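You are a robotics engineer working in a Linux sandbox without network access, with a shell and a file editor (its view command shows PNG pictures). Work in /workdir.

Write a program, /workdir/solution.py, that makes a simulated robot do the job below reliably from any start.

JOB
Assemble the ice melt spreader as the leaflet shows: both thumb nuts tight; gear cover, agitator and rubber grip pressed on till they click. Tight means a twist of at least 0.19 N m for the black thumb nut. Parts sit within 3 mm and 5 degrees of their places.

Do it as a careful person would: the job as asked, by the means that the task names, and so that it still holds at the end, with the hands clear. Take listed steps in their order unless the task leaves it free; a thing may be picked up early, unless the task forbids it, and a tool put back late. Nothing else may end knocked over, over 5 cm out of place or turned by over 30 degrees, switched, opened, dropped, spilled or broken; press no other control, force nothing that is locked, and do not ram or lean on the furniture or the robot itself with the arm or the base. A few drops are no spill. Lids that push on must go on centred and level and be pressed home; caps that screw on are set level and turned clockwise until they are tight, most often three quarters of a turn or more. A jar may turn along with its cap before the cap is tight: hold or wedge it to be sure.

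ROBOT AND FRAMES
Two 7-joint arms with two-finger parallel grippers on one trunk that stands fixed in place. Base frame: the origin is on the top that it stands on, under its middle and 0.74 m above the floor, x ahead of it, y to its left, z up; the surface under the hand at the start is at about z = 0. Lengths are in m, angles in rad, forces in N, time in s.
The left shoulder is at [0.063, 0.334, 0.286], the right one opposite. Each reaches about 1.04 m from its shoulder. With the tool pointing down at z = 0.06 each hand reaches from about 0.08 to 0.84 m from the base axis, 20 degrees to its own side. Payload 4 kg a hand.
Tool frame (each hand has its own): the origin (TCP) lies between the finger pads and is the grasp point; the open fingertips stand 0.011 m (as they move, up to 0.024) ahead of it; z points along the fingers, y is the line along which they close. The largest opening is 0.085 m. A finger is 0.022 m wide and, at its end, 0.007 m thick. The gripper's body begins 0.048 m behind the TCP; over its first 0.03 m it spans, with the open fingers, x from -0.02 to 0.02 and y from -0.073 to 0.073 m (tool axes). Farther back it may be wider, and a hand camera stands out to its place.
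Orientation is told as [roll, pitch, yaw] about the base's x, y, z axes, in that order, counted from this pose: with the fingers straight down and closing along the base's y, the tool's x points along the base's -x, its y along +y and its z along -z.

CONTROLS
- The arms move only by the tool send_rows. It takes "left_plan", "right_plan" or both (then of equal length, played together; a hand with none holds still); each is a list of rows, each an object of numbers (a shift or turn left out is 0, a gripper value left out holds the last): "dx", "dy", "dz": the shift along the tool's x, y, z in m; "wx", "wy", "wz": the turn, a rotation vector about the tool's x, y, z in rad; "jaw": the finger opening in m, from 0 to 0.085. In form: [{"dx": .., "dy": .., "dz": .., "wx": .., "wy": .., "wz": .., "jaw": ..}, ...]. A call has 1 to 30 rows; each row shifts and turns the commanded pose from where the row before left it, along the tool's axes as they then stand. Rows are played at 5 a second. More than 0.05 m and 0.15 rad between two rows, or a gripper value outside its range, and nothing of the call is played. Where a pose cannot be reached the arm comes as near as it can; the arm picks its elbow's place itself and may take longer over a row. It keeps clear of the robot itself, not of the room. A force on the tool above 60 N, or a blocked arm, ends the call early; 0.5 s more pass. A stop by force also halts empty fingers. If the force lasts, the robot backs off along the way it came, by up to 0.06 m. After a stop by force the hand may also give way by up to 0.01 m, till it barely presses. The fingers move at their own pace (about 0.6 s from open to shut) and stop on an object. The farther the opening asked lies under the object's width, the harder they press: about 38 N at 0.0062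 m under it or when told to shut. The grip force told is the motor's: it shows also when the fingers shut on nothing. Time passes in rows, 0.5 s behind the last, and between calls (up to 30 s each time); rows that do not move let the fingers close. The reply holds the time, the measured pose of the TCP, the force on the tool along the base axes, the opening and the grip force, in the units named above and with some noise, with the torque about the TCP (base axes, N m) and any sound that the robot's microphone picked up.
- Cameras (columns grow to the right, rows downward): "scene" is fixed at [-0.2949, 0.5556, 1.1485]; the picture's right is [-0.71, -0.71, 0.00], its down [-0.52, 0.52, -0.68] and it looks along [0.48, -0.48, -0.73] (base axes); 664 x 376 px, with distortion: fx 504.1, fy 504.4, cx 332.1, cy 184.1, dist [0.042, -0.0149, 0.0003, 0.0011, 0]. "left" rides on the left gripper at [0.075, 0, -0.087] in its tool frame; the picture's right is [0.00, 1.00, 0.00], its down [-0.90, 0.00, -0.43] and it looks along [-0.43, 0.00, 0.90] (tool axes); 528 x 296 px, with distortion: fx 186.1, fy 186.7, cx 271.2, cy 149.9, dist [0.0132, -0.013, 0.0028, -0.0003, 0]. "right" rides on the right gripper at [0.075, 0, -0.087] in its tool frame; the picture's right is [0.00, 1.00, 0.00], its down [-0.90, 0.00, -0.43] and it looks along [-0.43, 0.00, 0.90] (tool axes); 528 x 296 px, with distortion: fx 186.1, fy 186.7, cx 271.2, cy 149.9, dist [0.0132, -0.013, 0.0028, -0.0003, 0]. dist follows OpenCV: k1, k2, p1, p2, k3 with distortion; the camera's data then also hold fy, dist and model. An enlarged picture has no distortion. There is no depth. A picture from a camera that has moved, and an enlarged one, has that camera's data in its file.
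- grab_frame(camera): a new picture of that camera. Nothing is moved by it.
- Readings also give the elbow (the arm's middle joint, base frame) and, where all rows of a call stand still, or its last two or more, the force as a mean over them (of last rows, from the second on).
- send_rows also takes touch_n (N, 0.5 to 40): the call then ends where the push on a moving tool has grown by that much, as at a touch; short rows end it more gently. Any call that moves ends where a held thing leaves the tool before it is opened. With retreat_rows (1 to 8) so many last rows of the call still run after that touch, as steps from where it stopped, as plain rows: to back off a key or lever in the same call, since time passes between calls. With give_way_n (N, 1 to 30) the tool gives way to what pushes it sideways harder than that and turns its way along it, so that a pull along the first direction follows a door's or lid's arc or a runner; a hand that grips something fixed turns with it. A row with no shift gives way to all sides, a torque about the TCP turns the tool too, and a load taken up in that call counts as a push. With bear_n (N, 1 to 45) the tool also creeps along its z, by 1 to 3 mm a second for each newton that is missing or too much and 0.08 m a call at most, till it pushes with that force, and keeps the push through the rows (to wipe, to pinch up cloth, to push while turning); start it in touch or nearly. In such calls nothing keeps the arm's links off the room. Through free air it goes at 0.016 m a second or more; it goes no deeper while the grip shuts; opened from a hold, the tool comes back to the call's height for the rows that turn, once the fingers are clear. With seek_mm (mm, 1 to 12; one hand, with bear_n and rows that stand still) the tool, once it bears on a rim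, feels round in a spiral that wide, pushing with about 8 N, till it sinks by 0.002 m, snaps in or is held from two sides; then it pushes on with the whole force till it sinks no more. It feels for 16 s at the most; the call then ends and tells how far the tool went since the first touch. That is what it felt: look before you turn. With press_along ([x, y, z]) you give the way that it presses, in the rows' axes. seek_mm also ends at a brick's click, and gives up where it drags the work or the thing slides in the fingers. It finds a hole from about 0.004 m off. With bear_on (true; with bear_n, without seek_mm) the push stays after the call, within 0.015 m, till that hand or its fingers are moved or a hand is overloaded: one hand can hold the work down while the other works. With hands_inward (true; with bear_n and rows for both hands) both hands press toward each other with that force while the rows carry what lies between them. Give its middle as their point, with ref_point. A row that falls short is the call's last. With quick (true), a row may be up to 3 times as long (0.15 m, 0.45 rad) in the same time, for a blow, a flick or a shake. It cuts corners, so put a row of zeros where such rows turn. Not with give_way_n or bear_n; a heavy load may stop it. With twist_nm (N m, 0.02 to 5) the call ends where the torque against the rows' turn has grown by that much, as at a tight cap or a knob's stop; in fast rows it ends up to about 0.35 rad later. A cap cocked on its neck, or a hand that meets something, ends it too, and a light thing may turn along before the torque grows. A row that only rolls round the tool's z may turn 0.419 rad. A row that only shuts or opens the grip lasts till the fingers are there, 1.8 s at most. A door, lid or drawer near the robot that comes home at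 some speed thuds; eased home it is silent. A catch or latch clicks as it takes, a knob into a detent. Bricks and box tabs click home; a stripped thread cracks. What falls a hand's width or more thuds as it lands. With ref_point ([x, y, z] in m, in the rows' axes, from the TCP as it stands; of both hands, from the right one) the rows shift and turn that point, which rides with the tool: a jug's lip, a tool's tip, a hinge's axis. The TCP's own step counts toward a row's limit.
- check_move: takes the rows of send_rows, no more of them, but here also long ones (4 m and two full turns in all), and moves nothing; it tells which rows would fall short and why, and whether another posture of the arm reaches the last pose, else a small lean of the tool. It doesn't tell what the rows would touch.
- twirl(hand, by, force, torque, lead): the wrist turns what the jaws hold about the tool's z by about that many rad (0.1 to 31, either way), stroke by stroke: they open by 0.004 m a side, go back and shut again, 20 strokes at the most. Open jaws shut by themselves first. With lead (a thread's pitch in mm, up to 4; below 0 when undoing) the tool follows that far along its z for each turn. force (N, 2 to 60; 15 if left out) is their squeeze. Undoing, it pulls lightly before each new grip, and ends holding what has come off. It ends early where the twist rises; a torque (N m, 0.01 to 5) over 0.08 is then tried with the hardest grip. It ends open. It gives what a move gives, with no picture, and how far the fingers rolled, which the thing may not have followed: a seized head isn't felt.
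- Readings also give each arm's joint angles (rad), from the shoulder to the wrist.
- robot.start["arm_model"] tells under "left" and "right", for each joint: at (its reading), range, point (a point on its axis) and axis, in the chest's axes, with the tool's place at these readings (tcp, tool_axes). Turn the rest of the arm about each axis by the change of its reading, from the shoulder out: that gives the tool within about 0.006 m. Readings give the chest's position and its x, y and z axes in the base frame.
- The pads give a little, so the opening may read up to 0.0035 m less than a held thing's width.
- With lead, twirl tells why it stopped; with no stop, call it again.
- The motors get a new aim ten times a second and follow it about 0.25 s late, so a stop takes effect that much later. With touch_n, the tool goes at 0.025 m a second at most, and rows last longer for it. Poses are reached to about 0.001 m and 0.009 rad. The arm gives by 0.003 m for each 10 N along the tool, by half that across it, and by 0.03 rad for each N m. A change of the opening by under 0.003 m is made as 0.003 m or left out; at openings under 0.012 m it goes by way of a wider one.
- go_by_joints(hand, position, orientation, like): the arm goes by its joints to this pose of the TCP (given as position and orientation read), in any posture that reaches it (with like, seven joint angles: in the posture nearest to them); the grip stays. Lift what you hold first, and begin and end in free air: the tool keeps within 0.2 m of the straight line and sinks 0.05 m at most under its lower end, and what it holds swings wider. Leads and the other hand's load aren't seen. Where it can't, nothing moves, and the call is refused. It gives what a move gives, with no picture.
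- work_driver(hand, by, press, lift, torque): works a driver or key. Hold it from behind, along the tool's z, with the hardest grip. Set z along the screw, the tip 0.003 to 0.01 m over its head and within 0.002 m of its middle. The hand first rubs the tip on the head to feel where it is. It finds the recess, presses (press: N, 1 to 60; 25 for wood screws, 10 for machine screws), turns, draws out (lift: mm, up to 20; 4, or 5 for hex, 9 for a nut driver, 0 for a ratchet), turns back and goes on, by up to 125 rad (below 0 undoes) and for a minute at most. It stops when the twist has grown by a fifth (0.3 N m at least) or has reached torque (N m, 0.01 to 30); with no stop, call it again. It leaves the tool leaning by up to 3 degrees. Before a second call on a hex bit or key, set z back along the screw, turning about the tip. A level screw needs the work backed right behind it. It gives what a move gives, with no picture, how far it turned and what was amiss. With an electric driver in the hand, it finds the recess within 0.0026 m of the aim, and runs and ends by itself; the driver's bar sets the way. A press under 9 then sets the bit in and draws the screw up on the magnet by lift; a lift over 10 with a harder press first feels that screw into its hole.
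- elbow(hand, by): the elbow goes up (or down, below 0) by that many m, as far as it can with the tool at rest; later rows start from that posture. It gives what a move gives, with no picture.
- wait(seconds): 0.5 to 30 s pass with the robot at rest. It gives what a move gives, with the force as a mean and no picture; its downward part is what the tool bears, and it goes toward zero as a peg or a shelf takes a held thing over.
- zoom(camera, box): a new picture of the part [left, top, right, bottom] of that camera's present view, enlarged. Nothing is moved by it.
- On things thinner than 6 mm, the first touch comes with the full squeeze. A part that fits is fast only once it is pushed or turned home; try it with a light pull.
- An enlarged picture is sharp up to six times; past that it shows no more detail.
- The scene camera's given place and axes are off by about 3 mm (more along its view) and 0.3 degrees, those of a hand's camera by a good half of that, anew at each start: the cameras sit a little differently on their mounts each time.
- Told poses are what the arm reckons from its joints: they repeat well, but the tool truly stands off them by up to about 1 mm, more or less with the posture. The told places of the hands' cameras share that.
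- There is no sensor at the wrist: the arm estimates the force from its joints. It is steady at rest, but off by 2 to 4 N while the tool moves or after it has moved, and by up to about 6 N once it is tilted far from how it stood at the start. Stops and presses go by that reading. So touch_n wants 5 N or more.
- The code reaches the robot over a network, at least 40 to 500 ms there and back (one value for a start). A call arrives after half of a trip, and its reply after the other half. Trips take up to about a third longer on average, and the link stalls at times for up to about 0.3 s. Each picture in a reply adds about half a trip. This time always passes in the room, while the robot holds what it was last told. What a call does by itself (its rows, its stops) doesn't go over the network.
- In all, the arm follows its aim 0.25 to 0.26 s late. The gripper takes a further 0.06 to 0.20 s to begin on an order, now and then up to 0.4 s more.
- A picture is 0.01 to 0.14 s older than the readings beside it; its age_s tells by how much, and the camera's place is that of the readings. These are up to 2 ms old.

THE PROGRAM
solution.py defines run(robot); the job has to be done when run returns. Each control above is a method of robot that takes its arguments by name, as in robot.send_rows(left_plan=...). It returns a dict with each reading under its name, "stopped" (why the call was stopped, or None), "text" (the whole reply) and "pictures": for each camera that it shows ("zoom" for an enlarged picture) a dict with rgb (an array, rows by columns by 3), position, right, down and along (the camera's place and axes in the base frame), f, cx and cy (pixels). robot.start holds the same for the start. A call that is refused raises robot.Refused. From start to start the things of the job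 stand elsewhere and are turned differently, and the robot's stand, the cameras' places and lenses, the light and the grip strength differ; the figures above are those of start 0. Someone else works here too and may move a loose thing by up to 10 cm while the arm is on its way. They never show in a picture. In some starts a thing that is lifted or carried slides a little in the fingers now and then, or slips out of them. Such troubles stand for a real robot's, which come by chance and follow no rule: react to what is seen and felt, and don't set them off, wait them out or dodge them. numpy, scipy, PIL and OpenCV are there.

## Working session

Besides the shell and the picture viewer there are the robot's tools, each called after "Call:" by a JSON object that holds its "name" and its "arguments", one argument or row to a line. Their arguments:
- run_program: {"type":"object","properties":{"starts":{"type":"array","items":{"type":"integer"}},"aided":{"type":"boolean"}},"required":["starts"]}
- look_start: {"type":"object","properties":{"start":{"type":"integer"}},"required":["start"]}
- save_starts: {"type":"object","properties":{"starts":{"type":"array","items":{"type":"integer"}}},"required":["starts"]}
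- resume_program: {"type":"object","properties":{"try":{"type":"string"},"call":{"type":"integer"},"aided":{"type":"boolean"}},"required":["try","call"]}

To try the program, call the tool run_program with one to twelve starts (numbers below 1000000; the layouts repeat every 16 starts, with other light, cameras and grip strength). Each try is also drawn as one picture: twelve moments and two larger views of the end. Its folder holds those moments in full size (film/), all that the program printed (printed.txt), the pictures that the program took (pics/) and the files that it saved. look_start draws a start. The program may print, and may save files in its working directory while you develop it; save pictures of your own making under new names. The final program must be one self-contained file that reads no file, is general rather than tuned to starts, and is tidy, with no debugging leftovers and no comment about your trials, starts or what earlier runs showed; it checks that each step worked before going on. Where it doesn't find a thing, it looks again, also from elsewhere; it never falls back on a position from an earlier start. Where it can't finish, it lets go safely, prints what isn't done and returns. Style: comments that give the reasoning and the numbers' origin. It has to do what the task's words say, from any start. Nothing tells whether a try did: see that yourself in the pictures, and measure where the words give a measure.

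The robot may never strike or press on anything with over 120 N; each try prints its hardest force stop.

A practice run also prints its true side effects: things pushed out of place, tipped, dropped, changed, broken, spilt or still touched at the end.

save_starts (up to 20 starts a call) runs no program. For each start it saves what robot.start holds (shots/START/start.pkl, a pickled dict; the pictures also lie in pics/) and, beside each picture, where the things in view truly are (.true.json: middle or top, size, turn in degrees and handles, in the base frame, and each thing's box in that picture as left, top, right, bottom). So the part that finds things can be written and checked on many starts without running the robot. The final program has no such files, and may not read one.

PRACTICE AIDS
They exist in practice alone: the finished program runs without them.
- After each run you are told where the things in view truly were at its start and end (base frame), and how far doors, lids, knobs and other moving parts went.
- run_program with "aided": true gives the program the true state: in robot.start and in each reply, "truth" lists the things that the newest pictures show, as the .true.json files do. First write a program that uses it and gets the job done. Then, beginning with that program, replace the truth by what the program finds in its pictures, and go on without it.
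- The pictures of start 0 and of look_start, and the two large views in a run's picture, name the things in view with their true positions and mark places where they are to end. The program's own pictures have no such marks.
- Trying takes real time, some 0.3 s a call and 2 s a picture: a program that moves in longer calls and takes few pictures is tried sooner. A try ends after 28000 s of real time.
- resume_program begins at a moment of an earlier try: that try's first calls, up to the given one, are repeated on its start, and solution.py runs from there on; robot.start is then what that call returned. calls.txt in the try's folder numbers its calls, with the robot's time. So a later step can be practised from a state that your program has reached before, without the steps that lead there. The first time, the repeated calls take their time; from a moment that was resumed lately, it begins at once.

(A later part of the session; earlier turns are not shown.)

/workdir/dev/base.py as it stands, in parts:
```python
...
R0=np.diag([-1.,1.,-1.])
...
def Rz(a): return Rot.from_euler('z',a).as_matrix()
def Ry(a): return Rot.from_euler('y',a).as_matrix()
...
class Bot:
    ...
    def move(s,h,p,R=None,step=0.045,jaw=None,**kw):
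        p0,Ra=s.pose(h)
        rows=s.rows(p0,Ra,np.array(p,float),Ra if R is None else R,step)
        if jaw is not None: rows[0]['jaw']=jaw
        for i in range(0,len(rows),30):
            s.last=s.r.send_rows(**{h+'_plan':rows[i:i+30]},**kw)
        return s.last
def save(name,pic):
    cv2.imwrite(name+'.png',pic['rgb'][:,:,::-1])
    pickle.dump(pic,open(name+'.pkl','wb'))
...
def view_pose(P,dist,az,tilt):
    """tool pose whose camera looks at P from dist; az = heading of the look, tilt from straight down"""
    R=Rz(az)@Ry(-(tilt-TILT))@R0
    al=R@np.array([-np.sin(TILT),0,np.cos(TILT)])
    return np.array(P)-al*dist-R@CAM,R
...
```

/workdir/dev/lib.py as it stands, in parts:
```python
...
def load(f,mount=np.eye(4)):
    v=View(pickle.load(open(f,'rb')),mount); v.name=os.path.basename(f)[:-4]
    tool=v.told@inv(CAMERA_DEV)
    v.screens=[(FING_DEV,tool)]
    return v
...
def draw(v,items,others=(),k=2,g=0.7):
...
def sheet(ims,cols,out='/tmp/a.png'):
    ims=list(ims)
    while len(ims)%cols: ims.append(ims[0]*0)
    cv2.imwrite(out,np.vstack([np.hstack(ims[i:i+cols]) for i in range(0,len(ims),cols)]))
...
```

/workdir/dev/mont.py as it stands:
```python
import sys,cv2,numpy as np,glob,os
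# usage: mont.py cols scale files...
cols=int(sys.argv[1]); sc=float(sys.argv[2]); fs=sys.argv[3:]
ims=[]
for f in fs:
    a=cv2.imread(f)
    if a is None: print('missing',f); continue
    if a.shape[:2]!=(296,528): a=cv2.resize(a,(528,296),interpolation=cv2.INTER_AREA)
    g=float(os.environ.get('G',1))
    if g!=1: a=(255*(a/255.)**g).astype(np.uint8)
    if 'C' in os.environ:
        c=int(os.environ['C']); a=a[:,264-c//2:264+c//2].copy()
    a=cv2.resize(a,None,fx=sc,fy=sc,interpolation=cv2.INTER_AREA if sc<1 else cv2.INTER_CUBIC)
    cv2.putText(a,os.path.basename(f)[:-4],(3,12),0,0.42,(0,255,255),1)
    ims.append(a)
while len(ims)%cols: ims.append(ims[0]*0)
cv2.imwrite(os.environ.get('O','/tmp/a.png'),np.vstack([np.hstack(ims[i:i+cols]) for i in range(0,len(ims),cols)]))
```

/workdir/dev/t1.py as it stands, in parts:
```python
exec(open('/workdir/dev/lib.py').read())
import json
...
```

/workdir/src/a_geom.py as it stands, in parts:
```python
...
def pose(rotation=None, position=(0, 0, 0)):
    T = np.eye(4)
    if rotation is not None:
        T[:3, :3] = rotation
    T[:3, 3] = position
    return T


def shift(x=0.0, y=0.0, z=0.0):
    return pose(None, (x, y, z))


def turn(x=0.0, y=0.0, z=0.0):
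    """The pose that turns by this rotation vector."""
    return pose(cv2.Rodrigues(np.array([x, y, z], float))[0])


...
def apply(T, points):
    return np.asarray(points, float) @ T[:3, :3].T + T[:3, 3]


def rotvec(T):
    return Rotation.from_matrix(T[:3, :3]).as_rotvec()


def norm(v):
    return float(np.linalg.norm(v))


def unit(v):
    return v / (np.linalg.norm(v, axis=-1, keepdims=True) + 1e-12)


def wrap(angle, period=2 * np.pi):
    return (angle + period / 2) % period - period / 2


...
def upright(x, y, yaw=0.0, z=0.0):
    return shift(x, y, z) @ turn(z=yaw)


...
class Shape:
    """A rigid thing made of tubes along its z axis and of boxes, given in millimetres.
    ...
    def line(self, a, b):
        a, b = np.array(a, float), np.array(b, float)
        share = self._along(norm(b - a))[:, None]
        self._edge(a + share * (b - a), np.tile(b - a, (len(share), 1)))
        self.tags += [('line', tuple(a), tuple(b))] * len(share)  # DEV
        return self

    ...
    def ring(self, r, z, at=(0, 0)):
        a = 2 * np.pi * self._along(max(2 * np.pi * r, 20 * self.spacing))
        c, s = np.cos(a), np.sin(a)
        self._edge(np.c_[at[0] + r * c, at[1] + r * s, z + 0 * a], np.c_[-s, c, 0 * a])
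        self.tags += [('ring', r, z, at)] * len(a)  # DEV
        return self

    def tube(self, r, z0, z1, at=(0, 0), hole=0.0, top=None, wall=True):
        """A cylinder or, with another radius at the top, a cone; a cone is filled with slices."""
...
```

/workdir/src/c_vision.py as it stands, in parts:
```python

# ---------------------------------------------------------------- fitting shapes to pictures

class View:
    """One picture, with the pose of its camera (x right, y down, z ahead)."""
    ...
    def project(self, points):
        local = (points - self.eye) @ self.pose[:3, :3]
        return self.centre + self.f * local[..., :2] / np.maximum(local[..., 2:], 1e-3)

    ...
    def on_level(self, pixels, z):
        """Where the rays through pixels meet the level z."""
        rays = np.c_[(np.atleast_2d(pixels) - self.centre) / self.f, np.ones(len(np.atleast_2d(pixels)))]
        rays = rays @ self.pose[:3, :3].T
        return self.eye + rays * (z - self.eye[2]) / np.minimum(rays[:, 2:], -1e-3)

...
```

```bash
cd /workdir; G=0.8 C=380 python3 dev/mont.py 4 1 runs/*_start4/crank_?.png runs/*_start1/crank_?.png; ls runs
```

```text
002_start0
003_start0
004_start0
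005_start16
006_start16
007_start1
007_start4
```

View /tmp/a.png

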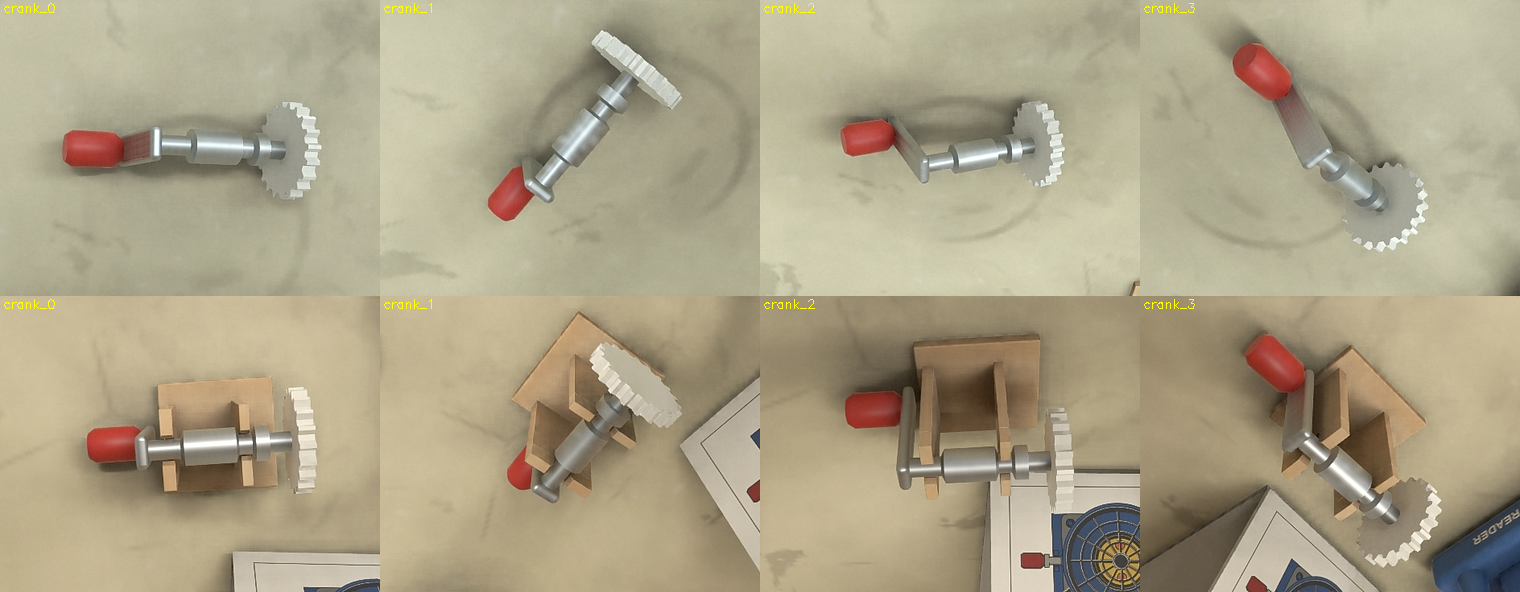

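```bash
cd /workdir; cat > dev/t2.py <<'EOF'
exec(open('/workdir/dev/lib.py').read())
import json
ims=[]
xs,ys=np.meshgrid(np.arange(1.2,-.5,-.005),np.arange(1.0,-1.1,-.005),indexing='ij')
P=np.stack([xs,ys,0*xs],-1)
for s in (0,2,3,6,7,8,12,14):
    st=pickle.load(open(f'shots/{s}/start.pkl','rb'))
    v=View(st['pictures']['scene']); im=cv2.remap(v.rgb,v.project(P).astype(np.float32),None,cv2.INTER_LINEAR)[:,:,::-1].copy()
    f=lambda x,y:(int((1-y)/.005),int((1.2-x)/.005))
    for x in (0,.5,1): cv2.line(im,f(x,1),f(x,-1.1),(255,255,0),1)
    for y in (-.5,0,.5): cv2.line(im,f(1.2,y),f(-.5,y),(255,255,0),1)
    cv2.putText(im,str(s),(5,20),0,.7,(0,255,255),2)
    ims.append(im)
sheet(ims,4)
EOF
python3 dev/t2.py
```

```text
(no output)
```

View /tmp/a.png

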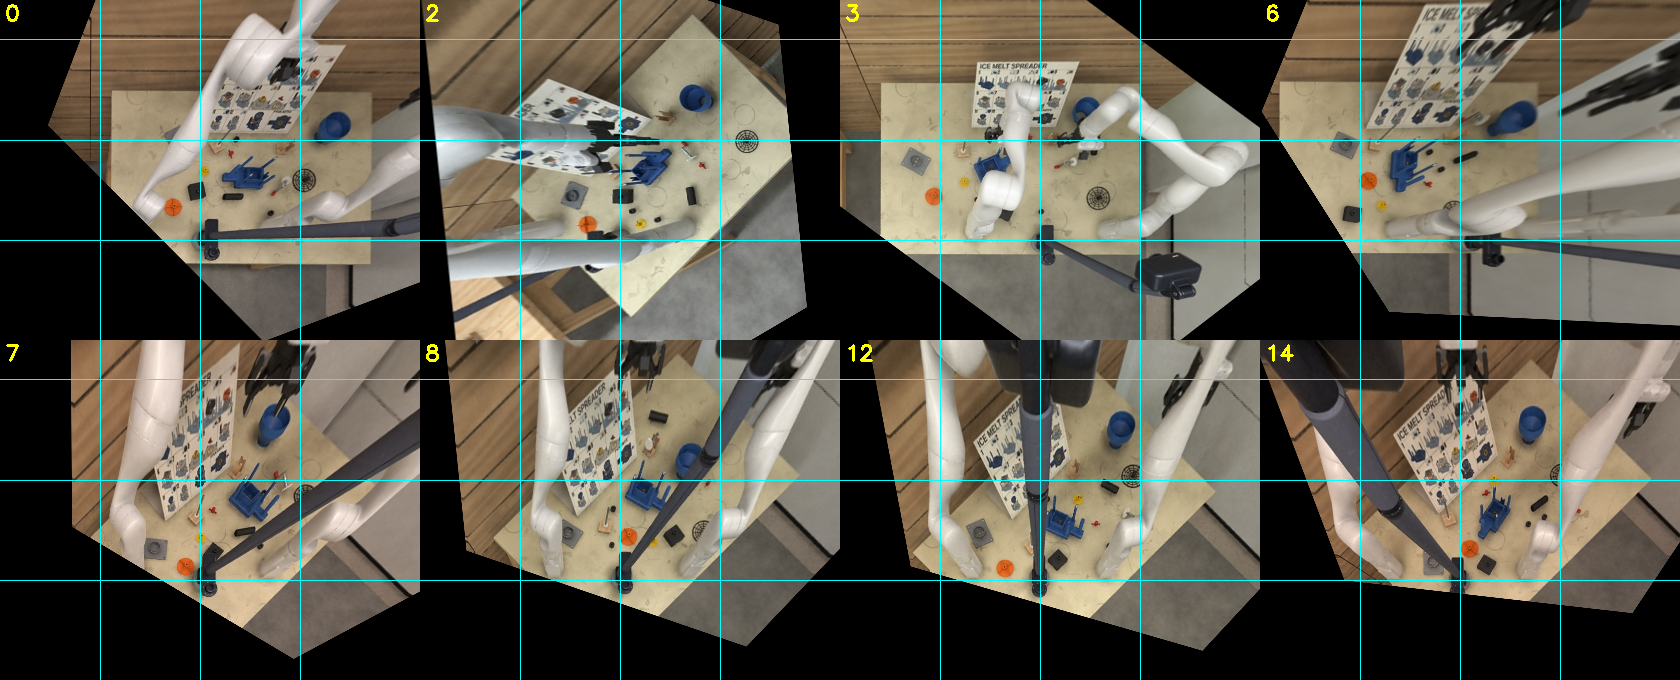

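```bash
cd /workdir; cat dev/base.py > solution.py; cat >> solution.py <<'EOF'
def run(robot):
    b=Bot(robot)
    def g(n,h='left'):
        save(n,robot.grab_frame(camera=h)['pictures'][h]); pickle.dump({k:v for k,v in b.last.items() if k not in('pictures','truth')},open(n+'_st.pkl','wb'))
    b.move('left',[0.4,0.25,0.45],Ry(-1.6)@R0); g('wall0')
    b.move('left',[0.4,0.45,0.55],Rz(0.3)@Ry(-1.9)@R0); g('wall1')
    b.move('left',[0.45,0.1,0.35],R0)
    b.move('right',[0.35,-0.33,0.22],R0,jaw=0.014)
    p,R=view_pose([0.33,-0.33,0.31],0.33,-1.57,1.35); b.move('left',p,R); g('hand0')
    b.move('right',[0.35,-0.33,0.22],Rz(1.57)@R0); g('hand1')
    b.move('right',[0.35,-0.33,0.22],Rz(1.57)@R0,jaw=0.085); g('hand2')
    b.move('right',[0.4,-0.5,0.3],R0)
    b.move('left',[0.4,0.05,0.3],Rz(-1.57)@R0)
    p,R=view_pose([0,0,0.1],0.42,-2.6,0.9); b.move('left',p,R); g('trunk0')
    b.move('right',[0.4,-0.4,0.3],Rz(1.2)@R0)
    p,R=view_pose([0,0,0.1],0.42,2.2,0.9); b.move('right',p,R); g('trunk1','right')
    r=robot.check_move(left_plan=[dict(dz=0.3),dict(wz=-4),dict(wz=4,dx=0.5)]); print(r)
    r=robot.check_move(left_plan=[dict(dz=-0.03)]); print(r)
EOF
```

```text
(no output)
```

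Call:
{"name": "run_program", "arguments": {
  "starts": [0]
}}

```text
start 0: the program ran to its end; ended at 33 s after 21 calls; force stops 0; side effects: none; picture: runs/008_start0/film.png
truly, at the start (base frame, m): spreader body middle [0.309, -0.196, 0.061], turned -92.0 degrees; gear spindle middle [0.467, -0.07, 0.064], turned -58.0 degrees; gear crank middle [0.263, -0.377, 0.025], turned 137.0 degrees; spinner disc middle [0.167, 0.142, 0.011], turned 95.0 degrees; hopper deck middle [0.501, 0.118, 0.009], turned 27.0 degrees; flow disc middle [0.347, -0.012, 0.01], turned 160.0 degrees; hopper middle [0.523, -0.592, 0.04], turned 112.0 degrees; lump sieve middle [0.305, -0.511, 0.012], turned -122.0 degrees; gear cover middle [0.242, 0.029, 0.018], turned 12.0 degrees; black thumb nut middle [0.502, -0.167, 0.008], turned 109.0 degrees; black thumb nut middle [0.139, -0.34, 0.008], turned -110.0 degrees; agitator middle [0.432, -0.142, 0.009], turned -160.0 degrees; rubber grip middle [0.216, -0.149, 0.015], turned -89.0 degrees; spindle holder middle [0.467, -0.07, 0.008], turned -58.0 degrees; crank rest middle [0.46, -0.397, 0.027], turned -90.0 degrees; spreader leaflet middle [0.633, -0.212, 0.133], turned -90.0 degrees
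truly, at the end (base frame, m): spreader body middle [0.309, -0.196, 0.061], turned -92.0 degrees; gear spindle middle [0.467, -0.07, 0.064], turned -58.0 degrees; gear crank middle [0.263, -0.377, 0.025], turned 137.0 degrees; spinner disc middle [0.167, 0.142, 0.011], turned 95.0 degrees; hopper deck middle [0.501, 0.118, 0.009], turned 27.0 degrees; flow disc middle [0.347, -0.012, 0.01], turned 160.0 degrees; hopper middle [0.523, -0.592, 0.04], turned 112.0 degrees; lump sieve middle [0.305, -0.511, 0.012], turned -122.0 degrees; gear cover middle [0.242, 0.029, 0.018], turned 12.0 degrees; black thumb nut middle [0.502, -0.167, 0.008], turned 109.0 degrees; black thumb nut middle [0.139, -0.34, 0.008], turned -110.0 degrees; agitator middle [0.432, -0.142, 0.009], turned -160.0 degrees; rubber grip middle [0.216, -0.149, 0.015], turned -89.0 degrees; spindle holder middle [0.467, -0.07, 0.008], turned -58.0 degrees
{'stopped': None, 'text': 'left hand would fall short: row 3 (row 3: joint 7 at its end (1 is at the shoulder); short by 0.124 m and 0.977 rad; no clear posture reaches the last pose from here)', 'left hand would fall short': 'row 3 (row 3: joint 7 at its end (1 is at the shoulder); short by 0.124 m and 0.977 rad; no clear posture reaches the last pose from here)', 'pictures': {}}
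{'stopped': None, 'text': 'left hand would fall short: row 1 (row 1: joint 6, 7 at its end (1 is at the shoulder); short by 0.021 m and 0.0 rad; another posture of the arm reaches the last pose)', 'left hand would fall short': 'row 1 (row 1: joint 6, 7 at its end (1 is at the shoulder); short by 0.021 m and 0.0 rad; another posture of the arm reaches the last pose)', 'pictures': {}}
```

```bash
cd /workdir; cat > dev/t2.py <<'EOF'
exec(open('/workdir/dev/lib.py').read())
d=sorted(glob.glob('runs/*_start0'))[-1]
ims=[]
for n in ['hand0','hand1','hand2','trunk0','wall0','wall1']:
    v=load(f'{d}/{n}.pkl'); st=pickle.load(open(f'{d}/{n}_st.pkl','rb'))
    if n.startswith('hand'):
        c=np.array(st['right_position'])
        xs,zs=np.meshgrid(np.arange(-.132,.132,.0005),np.arange(.25,-.046,-.001)); xs,zs=np.meshgrid(np.arange(-.176,.176,.000667),np.arange(.25,-.046,-.000667))
        P=c+np.stack([xs,0*xs,zs],-1); im=cv2.remap(v.rgb,v.project(P).astype(np.float32),None,cv2.INTER_CUBIC)[:,:,::-1].copy()
        im=(255*(im/255.)**.6).astype(np.uint8)
        for x in np.arange(-.15,.16,.05): cv2.line(im,(int((x+.176)/.000667),0),(int((x+.176)/.000667),500),(0,255,255),1)
        for z in np.arange(0,.25,.05): cv2.line(im,(0,int((.25-z)/.000667)),(600,int((.25-z)/.000667)),(0,255,255),1)
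        im=im[:444,:528]
    else:
        im=np.zeros((444,528,3),np.uint8); im[:296]=v.rgb[:,:,::-1]
    ims.append(im)
sheet(ims,3)
EOF
python3 dev/t2.py
```

```text
(no output)
```

View /tmp/a.png

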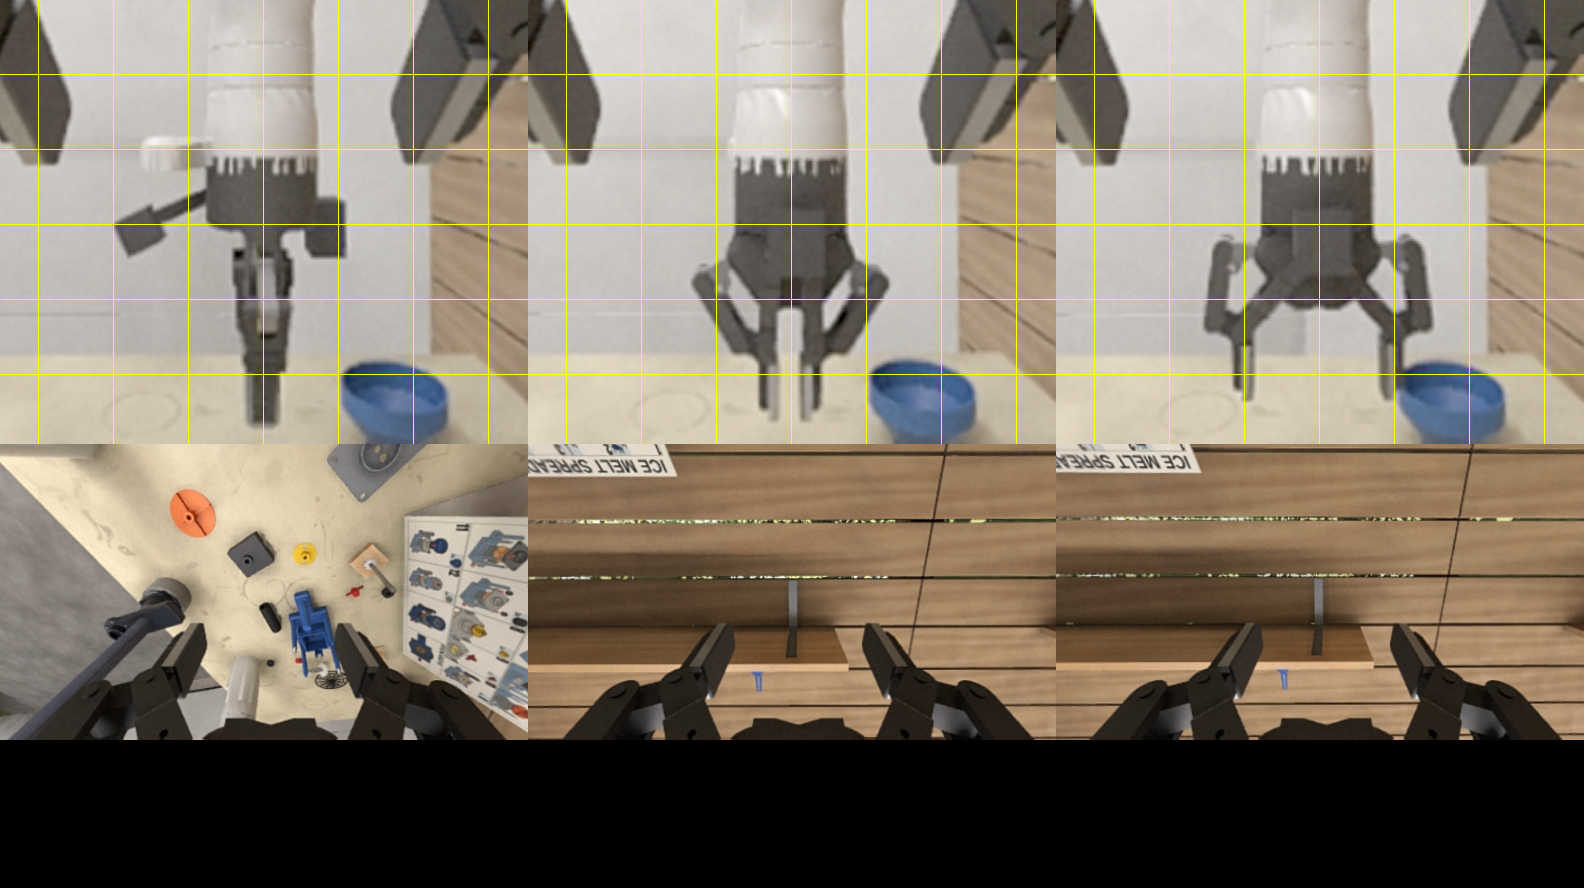

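```bash
cd /workdir; cat > dev/t2.py <<'EOF'
exec(open('/workdir/dev/lib.py').read())
d='runs/008_start0'
w=load(f'{d}/wall0.pkl'); s=View(pickle.load(open('shots/0/start.pkl','rb'))['pictures']['scene'])
def ray(v,p): return unit(v.pose[:3,:3]@np.r_[(np.array(p)-v.centre)/v.f,1])
def tri(*a):
    A=sum(np.eye(3)-np.outer(ray(v,p),ray(v,p)) for v,p in a); b=sum((np.eye(3)-np.outer(ray(v,p),ray(v,p)))@v.eye for v,p in a); return np.linalg.solve(A,b)
print('shelf corner',tri((w,(320,224)),(s,(60,58))), tri((w,(306,184)),(s,(32,42))))
print('floor',s.on_level([(62,376),(135,325)],-.74))
# trunk overlay
ims=[]
S=Shape(6).tube(55,0,65).ring(55,65).ring(55,0).tube(20,100,800,(20,0))
for k in (2,4,7,12):
    v=View(pickle.load(open(f'shots/{k}/start.pkl','rb'))['pictures']['scene'])
    im=draw(v,[(S,np.eye(4))],k=3); c=(v.project(np.array([0,0,.12]))*3).astype(int)
    im=cv2.copyMakeBorder(im,300,300,300,300,0); ims.append(im[c[1]+100:c[1]+500,c[0]+150:c[0]+450])
t=load(f'{d}/trunk0.pkl'); ims.append(draw(t,[(S,np.eye(4))],k=3)[400:800,200:650]); 
cv2.imwrite('/tmp/a.png',np.hstack(ims))
for n in ['wall0','wall1','hand0','hand1','trunk0','trunk1']:
    st=pickle.load(open(f'{d}/{n}_st.pkl','rb')); print(n,st['stopped'],st['left_joint angles'],st['right_joint angles'])
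EOF
python3 dev/t2.py
```

```text
shelf corner [0.63546483 0.3278351  0.62627823] [0.7750152  0.32774412 0.60333052]
floor [[ 0.96831916  0.73139243 -0.74      ]
 [ 0.95988394  0.42799018 -0.74      ]]
wall0 None [0.501, -0.344, -0.457, 2.531, 1.735, 0.876, 0.873] [-0.426, 0.384, 0.41, 1.382, -0.152, 1.403, -2.309]
wall1 None [0.278, -0.393, -0.571, 2.532, 1.784, 0.756, 0.836] [-0.424, 0.384, 0.41, 1.382, -0.152, 1.403, -2.309]
hand0 None [-0.297, 0.84, -1.817, 1.822, 0.867, 0.681, 3.065] [0.66, 0.066, 0.719, 2.115, -0.058, 0.976, -3.056]
hand1 None [-0.3, 0.838, -1.817, 1.824, 0.866, 0.679, 3.061] [0.538, 0.07, 0.572, 2.108, -0.038, 0.981, -1.513]
trunk0 None [0.017, 1.269, -2.314, 1.698, 1.031, 2.047, 3.061] [0.302, 0.246, 0.974, 1.695, -0.209, 1.309, -2.426]
trunk1 None [0.017, 1.269, -2.313, 1.696, 1.031, 2.047, 3.061] [0.775, -0.396, 0.316, 2.21, -0.339, 1.384, -1.358]
```

View /tmp/a.png

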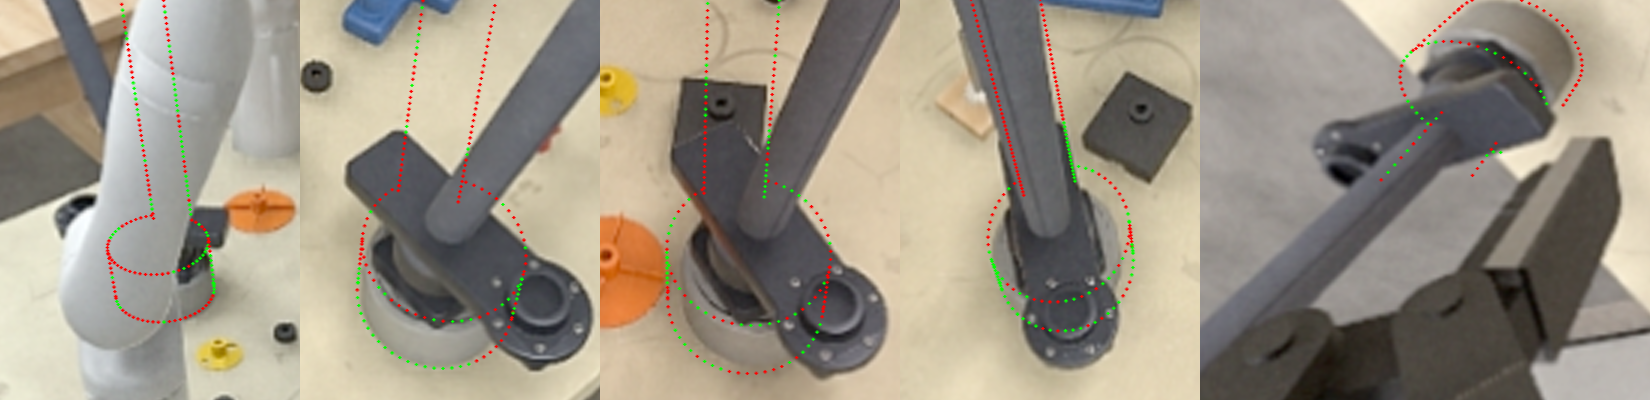

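```bash
cd /workdir; cat > src/d_arm.py <<'EOF'


# ---------------------------------------------------------------- the robot's own geometry

# The hand camera in the tool frame, as the robot's description gives it.
CAMERA = pose(np.array([[0, 1, 0], [-0.9022, 0, -0.4314], [-0.4314, 0, 0.9022]]).T, (0.075, 0, -0.087))
DOWN = pose(np.diag([-1.0, 1.0, -1.0]))     # the tool's axes at orientation [0, 0, 0]
WIDE = 0.085


def fingertip(jaw):
    """How far the fingertips stand ahead of the TCP: they swing on links of 57.5 mm."""
    return (np.sqrt(57.5 ** 2 - (min(jaw, WIDE) / MM / 2 - 5.5) ** 2) - 33.0) * MM


def finger_screen(jaw):
    """What the hand hides from its own camera."""
    half, tip = jaw / MM / 2, fingertip(jaw) / MM
    s = Shape().box(-20, 20, -75, 75, -100, -45)
    for side in (-1, 1):
        s.box(-11, 11, side * half, side * (half + 8), tip - 38, tip)
        s.box(-12, 12, side * half, side * (half + 13), tip - 38, tip - 18)
        s.box(-15, 15, side * (half + 1), side * (half + 30), tip - 60, tip - 36)
        s.box(-20, 20, side * min(half, 8), side * 70, -60, tip - 44)
    return s


def hand_balls(jaw):
    """Balls (x, y, z, radius in the tool frame) that fill the gripper with its cameras."""
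    half, tip = jaw / MM / 2, fingertip(jaw) / MM
    balls = [(0, 0, z, 40) for z in (-112, -135, -160)]
    balls += [(0, y, z, 19) for y in (-26, 0, 26) for z in (-66, -88)]
    balls += [(-42, y, z, 16) for y in (-9, 9) for z in (-90, -108)]
    balls += [(83, y, -96, 20) for y in (-8, 8)] + [(55, 0, -112, 14)]
    balls += [(68, y, -147, 17) for y in (-32, -11, 11, 32)]
    for side in (-1, 1):
        balls += [(x, side * (half + 4), tip - back, 4) for x in (-7, 0, 7) for back in (4, 11, 18, 26)]
        knuckle, crook = np.array([half + 24, tip - 50]), np.array([56 + half / 5, -62 - half / 2])
        chain = [(half + 9, tip - 34), (half + 14, tip - 43)]
        chain += [knuckle + share * (crook - knuckle) for share in (0, 0.33, 0.67, 1)]
        balls += [(x, side * y, z, 9) for x in (-6, 6) for y, z in chain]
        balls += [(x, side * (half + 8), tip - 47, 7) for x in (-13, 13)]
    return np.array(balls) * MM


class Kinematics:
    """One arm's joints, from the model in the robot's first reply."""

    def __init__(self, model, chest):
        self.limits = np.array(model['range'], float)
        self.points = apply(chest, model['point'])
        self.axes = unit(np.array(model['axis'], float)) @ chest[:3, :3].T
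        axes = Rotation.from_matrix(np.array(model['tool_axes'], float).T).as_matrix()
        self.tool = chest @ pose(axes, model['tcp'])
        # Turning every joint back by its reading gives the arm at zero: straight up.
        self.tool, self.points, self.axes = self.forward(-np.array(model['at'], float))
        self.shoulder = np.r_[self.points[0, :2], self.points[1, 2]]
        self.upper, self.fore = np.diff(self.points[1::2, 2])
        self.hand = self.tool[2, 3] - self.points[5, 2]
        self.signs = np.sign(self.axes[:, 1] + self.axes[:, 2])

    def forward(self, q):
        """The tool's pose, and a point and the direction of each joint's axis."""
        R, t = np.eye(3), np.zeros(3)
        points, axes = np.empty((7, 3)), np.empty((7, 3))
        for i in range(7):
            points[i], axes[i] = R @ self.points[i] + t, R @ self.axes[i]
            R = R @ cv2.Rodrigues(self.axes[i] * q[i])[0]
            t = points[i] - R @ self.points[i]
        return pose(R, t) @ self.tool, points, axes

    def solve(self, T, margin=0.1):
        """The elbow-up posture (joint 3 at zero) that puts the tool at T, or None."""
        wrist = T[:3, 3] - self.hand * T[:3, 2] - self.shoulder
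        span = norm(wrist)
        bend = (span ** 2 - self.upper ** 2 - self.fore ** 2) / (2 * self.upper * self.fore)
        if not -0.9 < bend < 0.95:
            return None
        bend = np.arccos(bend)
        azimuth = np.arctan2(wrist[1], wrist[0])
        rise = np.arccos(wrist[2] / span) - np.arctan2(self.fore * np.sin(bend), self.upper + self.fore * np.cos(bend))
        rest = (inv(turn(z=azimuth) @ turn(y=rise + bend)) @ T @ inv(self.tool))[:3, :3]
        roll, flex = np.arctan2(rest[1, 2], rest[0, 2]), np.arccos(np.clip(rest[2, 2], -1, 1))
        q = np.array([azimuth, rise, 0, bend, roll, flex, np.arctan2(rest[2, 1], -rest[2, 0])]) * self.signs
        # The links are set off sideways by a few millimetres, which Newton steps take up.
        for _ in range(3):
            now, points, axes = self.forward(q)
            error = np.r_[T[:3, 3] - now[:3, 3], cv2.Rodrigues(T[:3, :3] @ now[:3, :3].T)[0].ravel()]
            J = np.c_[np.cross(axes, now[:3, 3] - points), axes].T * [1, 1, 0, 1, 1, 1, 1]
            q = q + np.linalg.solve(J.T @ J + 1e-5 * np.eye(7), J.T @ error)
        q = wrap(q)
        within = np.all((q > self.limits[:, 0] + margin) & (q < self.limits[:, 1] - margin))
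        # A wrist that is nearly straight would have to spin to follow small moves.
        return q if within and abs(q[5]) > 0.3 and norm(error) < 0.005 else None

    def link_balls(self, q):
        """The tool's pose, and balls that fill the upper arm, the forearm and the wrist."""
        tool, points, _ = self.forward(q)
        flange = apply(tool, (0, 0, -0.17))
        links = ((points[1], points[3], 9, 0.055), (points[3], points[5], 7, 0.05), (points[5], flange, 4, 0.045))
        return tool, np.vstack([np.c_[np.linspace(a, b, count), np.full(count, r)] for a, b, count, r in links])
EOF
cat > dev/build.sh <<'EOF'
#!/bin/bash
# build.sh tail.py : the sources plus a development tail
cd /workdir; cat src/[a-y]_*.py $1 > solution.py; python3 -m py_compile solution.py && echo built
EOF
chmod +x dev/build.sh
cat > dev/tail1.py <<'EOF'
import pickle
def save(name,pic):
    cv2.imwrite(name+'.png',pic['rgb'][:,:,::-1]); pickle.dump(pic,open(name+'.pkl','wb'))
def run(robot):
    st=robot.start; chest=pose(np.array(st['chest axes']).T,st['chest position'])
    T={t['name']:t for t in st['truth']}; c=np.array(T['spreader body']['centre']); pickle.dump(T,open('truth.pkl','wb'))
    def P(r,h): return pose(Rotation.from_euler('xyz',r[h+'_orientation']).as_matrix(),r[h+'_position'])@DOWN
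    def err(r,h,G): 
        A=P(r,h); return np.round((A[:3,3]-G[:3,3])/MM,1),np.round(rotvec(A@inv(G))/DEG,2)
    K={h:Kinematics(st['arm_model'][h],chest) for h in ('left','right')}
    def go(h,G):
        q=K[h].solve(G)
        if q is None: return None
        try: r=robot.go_by_joints(hand=h,position=G[:3,3].tolist(),orientation=Rotation.from_matrix((G@DOWN)[:3,:3]).as_euler('xyz').tolist(),like=q.tolist())
        except robot.Refused as e: print('refused',e); return None
        if VERB: print(h,r['t'],r['stopped'],np.round(np.array(r[h+'_joint angles'])-q,2),*err(r,h,G))
        return r
    VERB=c[0]<0.31 and c[0]>0.30
    for h,o,sg in (('left','right',1),('right','left',-1)):
        go(o,upright(0.33,-sg*0.5,0,0.33)@DOWN)
        k=0
        for yaw in np.arange(-180,180,60):
            for off,z in ((0.07,0.2),):
                G=upright(c[0],c[1],yaw*DEG,z)@DOWN@shift(-off*(k%2))
                r=go(h,G)
                if r is None: continue
                v=View(robot.grab_frame(camera=h)['pictures'][h]); u=v.project(c); w=np.array([150,84]); u=np.clip(u,w,v.size-w)
                save('%s_b%d'%(h,k),robot.zoom(camera=h,box=np.r_[u-w,u+w].tolist())['pictures']['zoom']); k+=1; last=G
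        G=shift(0,0,0.1)@last; r=go(h,G)
        for i,u in enumerate(((185,208),(358,208))):
            w=np.array([66,37]); save('%s_f%d'%(h,i),robot.zoom(camera=h,box=np.r_[u-w,u+w].tolist())['pictures']['zoom'])
        print(h,r[h+'_width'])
        if VERB:
            def rel(G,A,n=1,**k):
                d=inv(A)@G; rv=rotvec(d)
                return robot.send_rows(**{h+'_plan':[dict(zip(('dx','dy','dz','wx','wy','wz'),(np.r_[d[:3,3],rv]/n).tolist()))]*n},**k)
            for d in ((0,0,-.04),(.03,0,0),(0,.002,0)):
                G=shift(*d)@G
                for i in range(3):
                    r=rel(G,P(r,h)); print('  ',d,i,r['t'],*err(r,h,G),r[h+'_ft_force'])
            r=robot.wait(seconds=1); print('  wait',*err(r,h,G))
EOF
dev/build.sh dev/tail1.py
```

```text
built
```

Call:
{"name": "run_program", "arguments": {
  "starts": [32,41,58],
  "aided": true
}}

```text
start 32: the program ran to its end; ended at 123 s after 61 calls; force stops 0; side effects: none; picture: runs/009_start32/film.png
truly, at the start (base frame, m): spreader body middle [0.309, -0.196, 0.061], turned -92.0 degrees; gear spindle middle [0.467, -0.07, 0.064], turned -58.0 degrees; gear crank middle [0.263, -0.377, 0.025], turned 137.0 degrees; spinner disc middle [0.167, 0.142, 0.011], turned 95.0 degrees; hopper deck middle [0.501, 0.118, 0.009], turned 27.0 degrees; flow disc middle [0.347, -0.012, 0.01], turned 160.0 degrees; hopper middle [0.523, -0.592, 0.04], turned 112.0 degrees; lump sieve middle [0.305, -0.511, 0.012], turned -122.0 degrees; gear cover middle [0.242, 0.029, 0.018], turned 12.0 degrees; black thumb nut middle [0.502, -0.167, 0.008], turned 109.0 degrees; black thumb nut middle [0.139, -0.34, 0.008], turned -110.0 degrees; agitator middle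 [0.432, -0.142, 0.009], turned -160.0 degrees; rubber grip middle [0.216, -0.149, 0.015], turned -89.0 degrees; crank rest middle [0.46, -0.397, 0.027], turned -90.0 degrees; spindle holder middle [0.467, -0.07, 0.008], turned -58.0 degrees; spreader leaflet middle [0.633, -0.212, 0.133], turned -90.0 degrees
truly, at the end (base frame, m): spreader body middle [0.309, -0.196, 0.061], turned -92.0 degrees; gear spindle middle [0.467, -0.07, 0.064], turned -58.0 degrees; gear crank middle [0.263, -0.377, 0.025], turned 137.0 degrees; spinner disc middle [0.167, 0.142, 0.011], turned 95.0 degrees; hopper deck middle [0.501, 0.118, 0.009], turned 27.0 degrees; flow disc middle [0.347, -0.012, 0.01], turned 160.0 degrees; hopper middle [0.523, -0.592, 0.04], turned 112.0 degrees; lump sieve middle [0.305, -0.511, 0.012], turned -122.0 degrees; gear cover middle [0.242, 0.029, 0.018], turned 12.0 degrees; black thumb nut middle [0.502, -0.167, 0.008], turned 109.0 degrees; black thumb nut middle [0.139, -0.34, 0.008], turned -110.0 degrees; agitator middle [0.432, -0.142, 0.009], turned -160.0 degrees; rubber grip middle [0.216, -0.149, 0.015], turned -89.0 degrees; spindle holder middle [0.467, -0.07, 0.008], turned -58.0 degrees; spreader leaflet middle [0.633, -0.212, 0.133], turned -90.0 degrees; crank rest middle [0.46, -0.397, 0.027], turned -90.0 degrees
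-0.2] [-0.1   0.06 -0.13]
left 42.4 None [-0.    0.   -0.01 -0.    0.    0.   -0.  ] [-0.1  0.4  0. ] [-0.01  0.13 -0.08]
left 45.1 None [-0.01  0.   -0.01 -0.    0.    0.   -0.  ] [ 0.  -0.5 -0.4] [-0.01  0.13 -0.08]
left 0.0852
   (0, 0, -0.04) 0 46.9 [0.5 0.4 0.9] [-0.01  0.13 -0.08] [3.6, -0.5, -0.6]
   (0, 0, -0.04) 1 47.9 [-0.5  0.  -0.8] [-0.01  0.13 -0.08] [3.9, -0.8, -0.6]
   (0, 0, -0.04) 2 48.9 [0.3 0.3 0.5] [-0.02 -0.54  0.38] [2.5, -0.5, -1.1]
   (0.03, 0, 0) 0 49.9 [-0.4 -0.7  0.1] [-0.02  0.26 -0.14] [1.5, -1.4, 0.4]
   (0.03, 0, 0) 1 50.9 [ 0.6  0.5 -1. ] [ 0.04  0.16 -0.14] [0.3, -1.4, 0.7]
   (0.03, 0, 0) 2 51.9 [-0.4 -0.3  0.4] [ 0.04  0.16 -0.14] [1.1, -1.7, 0.4]
   (0, 0.002, 0) 0 52.9 [0.3 0.3 0.3] [ 0.11 -0.53  0.44] [1.8, -2.0, 0.0]
   (0, 0.002, 0) 1 53.9 [-0.3 -0.2 -0.1] [ 0.04  0.16 -0.14] [1.0, -1.7, -0.3]
   (0, 0.002, 0) 2 54.8 [-0.2 -0.2  0.1] [ 0.04  0.16 -0.14] [0.9, -1.6, -0.4]
  wait [-0.2 -0.2  0.1] [ 0.04  0.16 -0.14]
left 64.9 None [ 0.12 -0.    0.12  0.    0.   -0.   -0.  ] [-0.2  0.2  0.3] [0.23 0.11 0.17]
right 71.8 None [-0.06  0.   -0.06 -0.    0.01  0.   -0.01] [-0.1 -0.2  0.2] [-0.17 -0.    0.02]
right 77.2 None [-0.02 -0.   -0.01  0.   -0.    0.    0.01] [-0.5 -0.3  0.1] [0.06 0.1  0.02]
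right 81.5 None [-0.11  0.01 -0.12 -0.    0.02 -0.   -0.02] [ 0.4  0.1 -0.2] [-0.2  -0.11  0.01]
right 86.7 None [-0.05  0.   -0.06  0.    0.02 -0.   -0.02] [0.1 0.5 0.2] [-0.11 -0.11 -0.17]
right 103.9 None [ 0.08 -0.01  0.09  0.01 -0.01 -0.    0.01] [ 0.1 -0.2  0.3] [-0.02 -0.26 -0.01]
right 108.0 None [-0.09  0.   -0.1  -0.    0.01 -0.   -0.02] [ 0.2 -0.1 -0.2] [ 0.    0.   -0.08]
right 110.9 None [-0.1 -0.  -0.1 -0.  -0.  -0.   0. ] [ 0.5 -0.3  0.1] [ 0.11 -0.07 -0.19]
right 0.0852
   (0, 0, -0.04) 0 112.8 [-0.8  0.3 -0.6] [-0.12  0.2   0.38] [-1.3, -0.2, 1.1]
   (0, 0, -0.04) 1 113.8 [ 0.1 -0.5 -0.1] [ 0.    0.   -0.08] [-0.8, -0.4, 0.5]
   (0, 0, -0.04) 2 114.8 [-0.4  0.7  0.4] [-0.06  0.1  -0.08] [-0.7, -0.6, 0.4]
   (0.03, 0, 0) 0 115.8 [ 0.9 -0.7 -0.4] [-0.02  0.26 -0.08] [-1.5, -1.0, 0.5]
   (0.03, 0, 0) 1 116.8 [-0.8  0.3  0.8] [ 0.01 -0.59 -0.14] [-0.6, 0.1, 0.7]
   (0.03, 0, 0) 2 117.8 [ 0.3 -0.2 -0.1] [ 0.04  0.16 -0.08] [-1.0, 0.6, 1.4]
   (0, 0.002, 0) 0 118.8 [-0.5  0.8 -0.2] [-0.06  0.1   0.49] [-0.2, 0.1, 0.3]
   (0, 0.002, 0) 1 119.8 [ 0.5 -0.  -0.4] [-0.06  0.1  -0.08] [-0.2, 0.4, 0.1]
   (0, 0.002, 0) 2 120.8 [ 0.2 -0.   0.4] [ 0.34 -0.13 -0.08] [-1.0, 0.1, 0.1]
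  wait [ 0.3 -0.   0.7] [ 0.35 -0.26 -0.08]

start 41: the program ran to its end; ended at 105 s after 41 calls; force stops 0; side effects: none; picture: runs/009_start41/film.png
truly, at the start (base frame, m): spreader body middle [0.353, -0.068, 0.061], turned 4.0 degrees; gear spindle middle [0.465, 0.05, 0.064], turned -124.0 degrees; gear crank middle [0.324, -0.373, 0.025], turned -153.0 degrees; spinner disc middle [0.235, 0.106, 0.011], turned -106.0 degrees; hopper deck middle [0.535, 0.25, 0.009], turned -144.0 degrees; flow disc middle [0.369, 0.186, 0.01], turned 39.0 degrees; hopper middle [0.542, -0.5, 0.04], turned -125.0 degrees; lump sieve middle [0.192, -0.513, 0.012], turned -13.0 degrees; gear cover middle [0.177, -0.13, 0.018], turned 79.0 degrees; black thumb nut middle [0.527, -0.076, 0.008], turned 162.0 degrees; black thumb nut middle [0.485, -0.17, 0.008], turned 38.0 degrees; agitator middle [0.459, -0.241, 0.009], turned -176.0 degrees; rubber grip middle [0.284, -0.17, 0.015], turned 2.0 degrees; crank rest middle [0.51, -0.297, 0.027], turned -90.0 degrees; spindle holder middle [0.465, 0.05, 0.008], turned -124.0 degrees; spreader leaflet middle [0.674, -0.1, 0.133], turned -90.0 degrees
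truly, at the end (base frame, m): spreader body middle [0.353, -0.068, 0.061], turned 4.0 degrees; gear spindle middle [0.465, 0.05, 0.064], turned -124.0 degrees; spinner disc middle [0.235, 0.106, 0.011], turned -106.0 degrees; hopper deck middle [0.535, 0.25, 0.009], turned -144.0 degrees; flow disc middle [0.369, 0.186, 0.01], turned 39.0 degrees; hopper middle [0.542, -0.5, 0.04], turned -125.0 degrees; lump sieve middle [0.192, -0.513, 0.012], turned -13.0 degrees; gear cover middle [0.177, -0.13, 0.018], turned 79.0 degrees; black thumb nut middle [0.527, -0.076, 0.008], turned 162.0 degrees; black thumb nut middle [0.485, -0.17, 0.008], turned 38.0 degrees; agitator middle [0.459, -0.241, 0.009], turned -176.0 degrees; rubber grip middle [0.284, -0.17, 0.015], turned 2.0 degrees; spindle holder middle [0.465, 0.05, 0.008], turned -124.0 degrees; spreader leaflet middle [0.674, -0.1, 0.133], turned -90.0 degrees
left 0.0853
right 0.0853

start 58: the program ran to its end; ended at 88 s after 41 calls; force stops 0; side effects: none; picture: runs/009_start58/film.png
truly, at the start (base frame, m): spreader body middle [0.4, -0.168, 0.061], turned -109.0 degrees; gear spindle middle [0.503, 0.039, 0.064], turned -86.0 degrees; gear crank middle [0.199, -0.24, 0.025], turned 175.0 degrees; spinner disc middle [0.221, 0.18, 0.011], turned 71.0 degrees; hopper deck middle [0.406, 0.196, 0.009], turned 63.0 degrees; flow disc middle [0.229, -0.009, 0.01], turned 118.0 degrees; hopper middle [0.634, -0.573, 0.04], turned 59.0 degrees; lump sieve middle [0.36, -0.553, 0.012], turned 31.0 degrees; gear cover middle [0.402, 0.003, 0.018], turned 26.0 degrees; black thumb nut middle [0.374, -0.342, 0.008], turned -139.0 degrees; black thumb nut middle [0.181, -0.164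, 0.008], turned 174.0 degrees; agitator middle [0.241, -0.37, 0.009], turned 122.0 degrees; rubber grip middle [0.475, -0.227, 0.015], turned 14.0 degrees; spreader leaflet middle [0.663, -0.104, 0.133], turned -90.0 degrees; spindle holder middle [0.503, 0.039, 0.008], turned -86.0 degrees; crank rest middle [0.51, -0.347, 0.027], turned -90.0 degrees
truly, at the end (base frame, m): spreader body middle [0.4, -0.168, 0.061], turned -109.0 degrees; gear spindle middle [0.503, 0.039, 0.064], turned -86.0 degrees; gear crank middle [0.199, -0.24, 0.025], turned 175.0 degrees; spinner disc middle [0.221, 0.18, 0.011], turned 71.0 degrees; hopper deck middle [0.406, 0.196, 0.009], turned 63.0 degrees; flow disc middle [0.229, -0.009, 0.01], turned 118.0 degrees; hopper middle [0.634, -0.573, 0.04], turned 59.0 degrees; lump sieve middle [0.36, -0.553, 0.012], turned 31.0 degrees; gear cover middle [0.402, 0.003, 0.018], turned 26.0 degrees; black thumb nut middle [0.374, -0.342, 0.008], turned -139.0 degrees; black thumb nut middle [0.181, -0.164, 0.008], turned 174.0 degrees; agitator middle [0.241, -0.37, 0.009], turned 122.0 degrees; rubber grip middle [0.475, -0.227, 0.015], turned 14.0 degrees; spindle holder middle [0.503, 0.039, 0.008], turned -86.0 degrees; spreader leaflet middle [0.663, -0.104, 0.133], turned -90.0 degrees; crank rest middle [0.51, -0.347, 0.027], turned -90.0 degrees
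left 0.0852
right 0.0852
```

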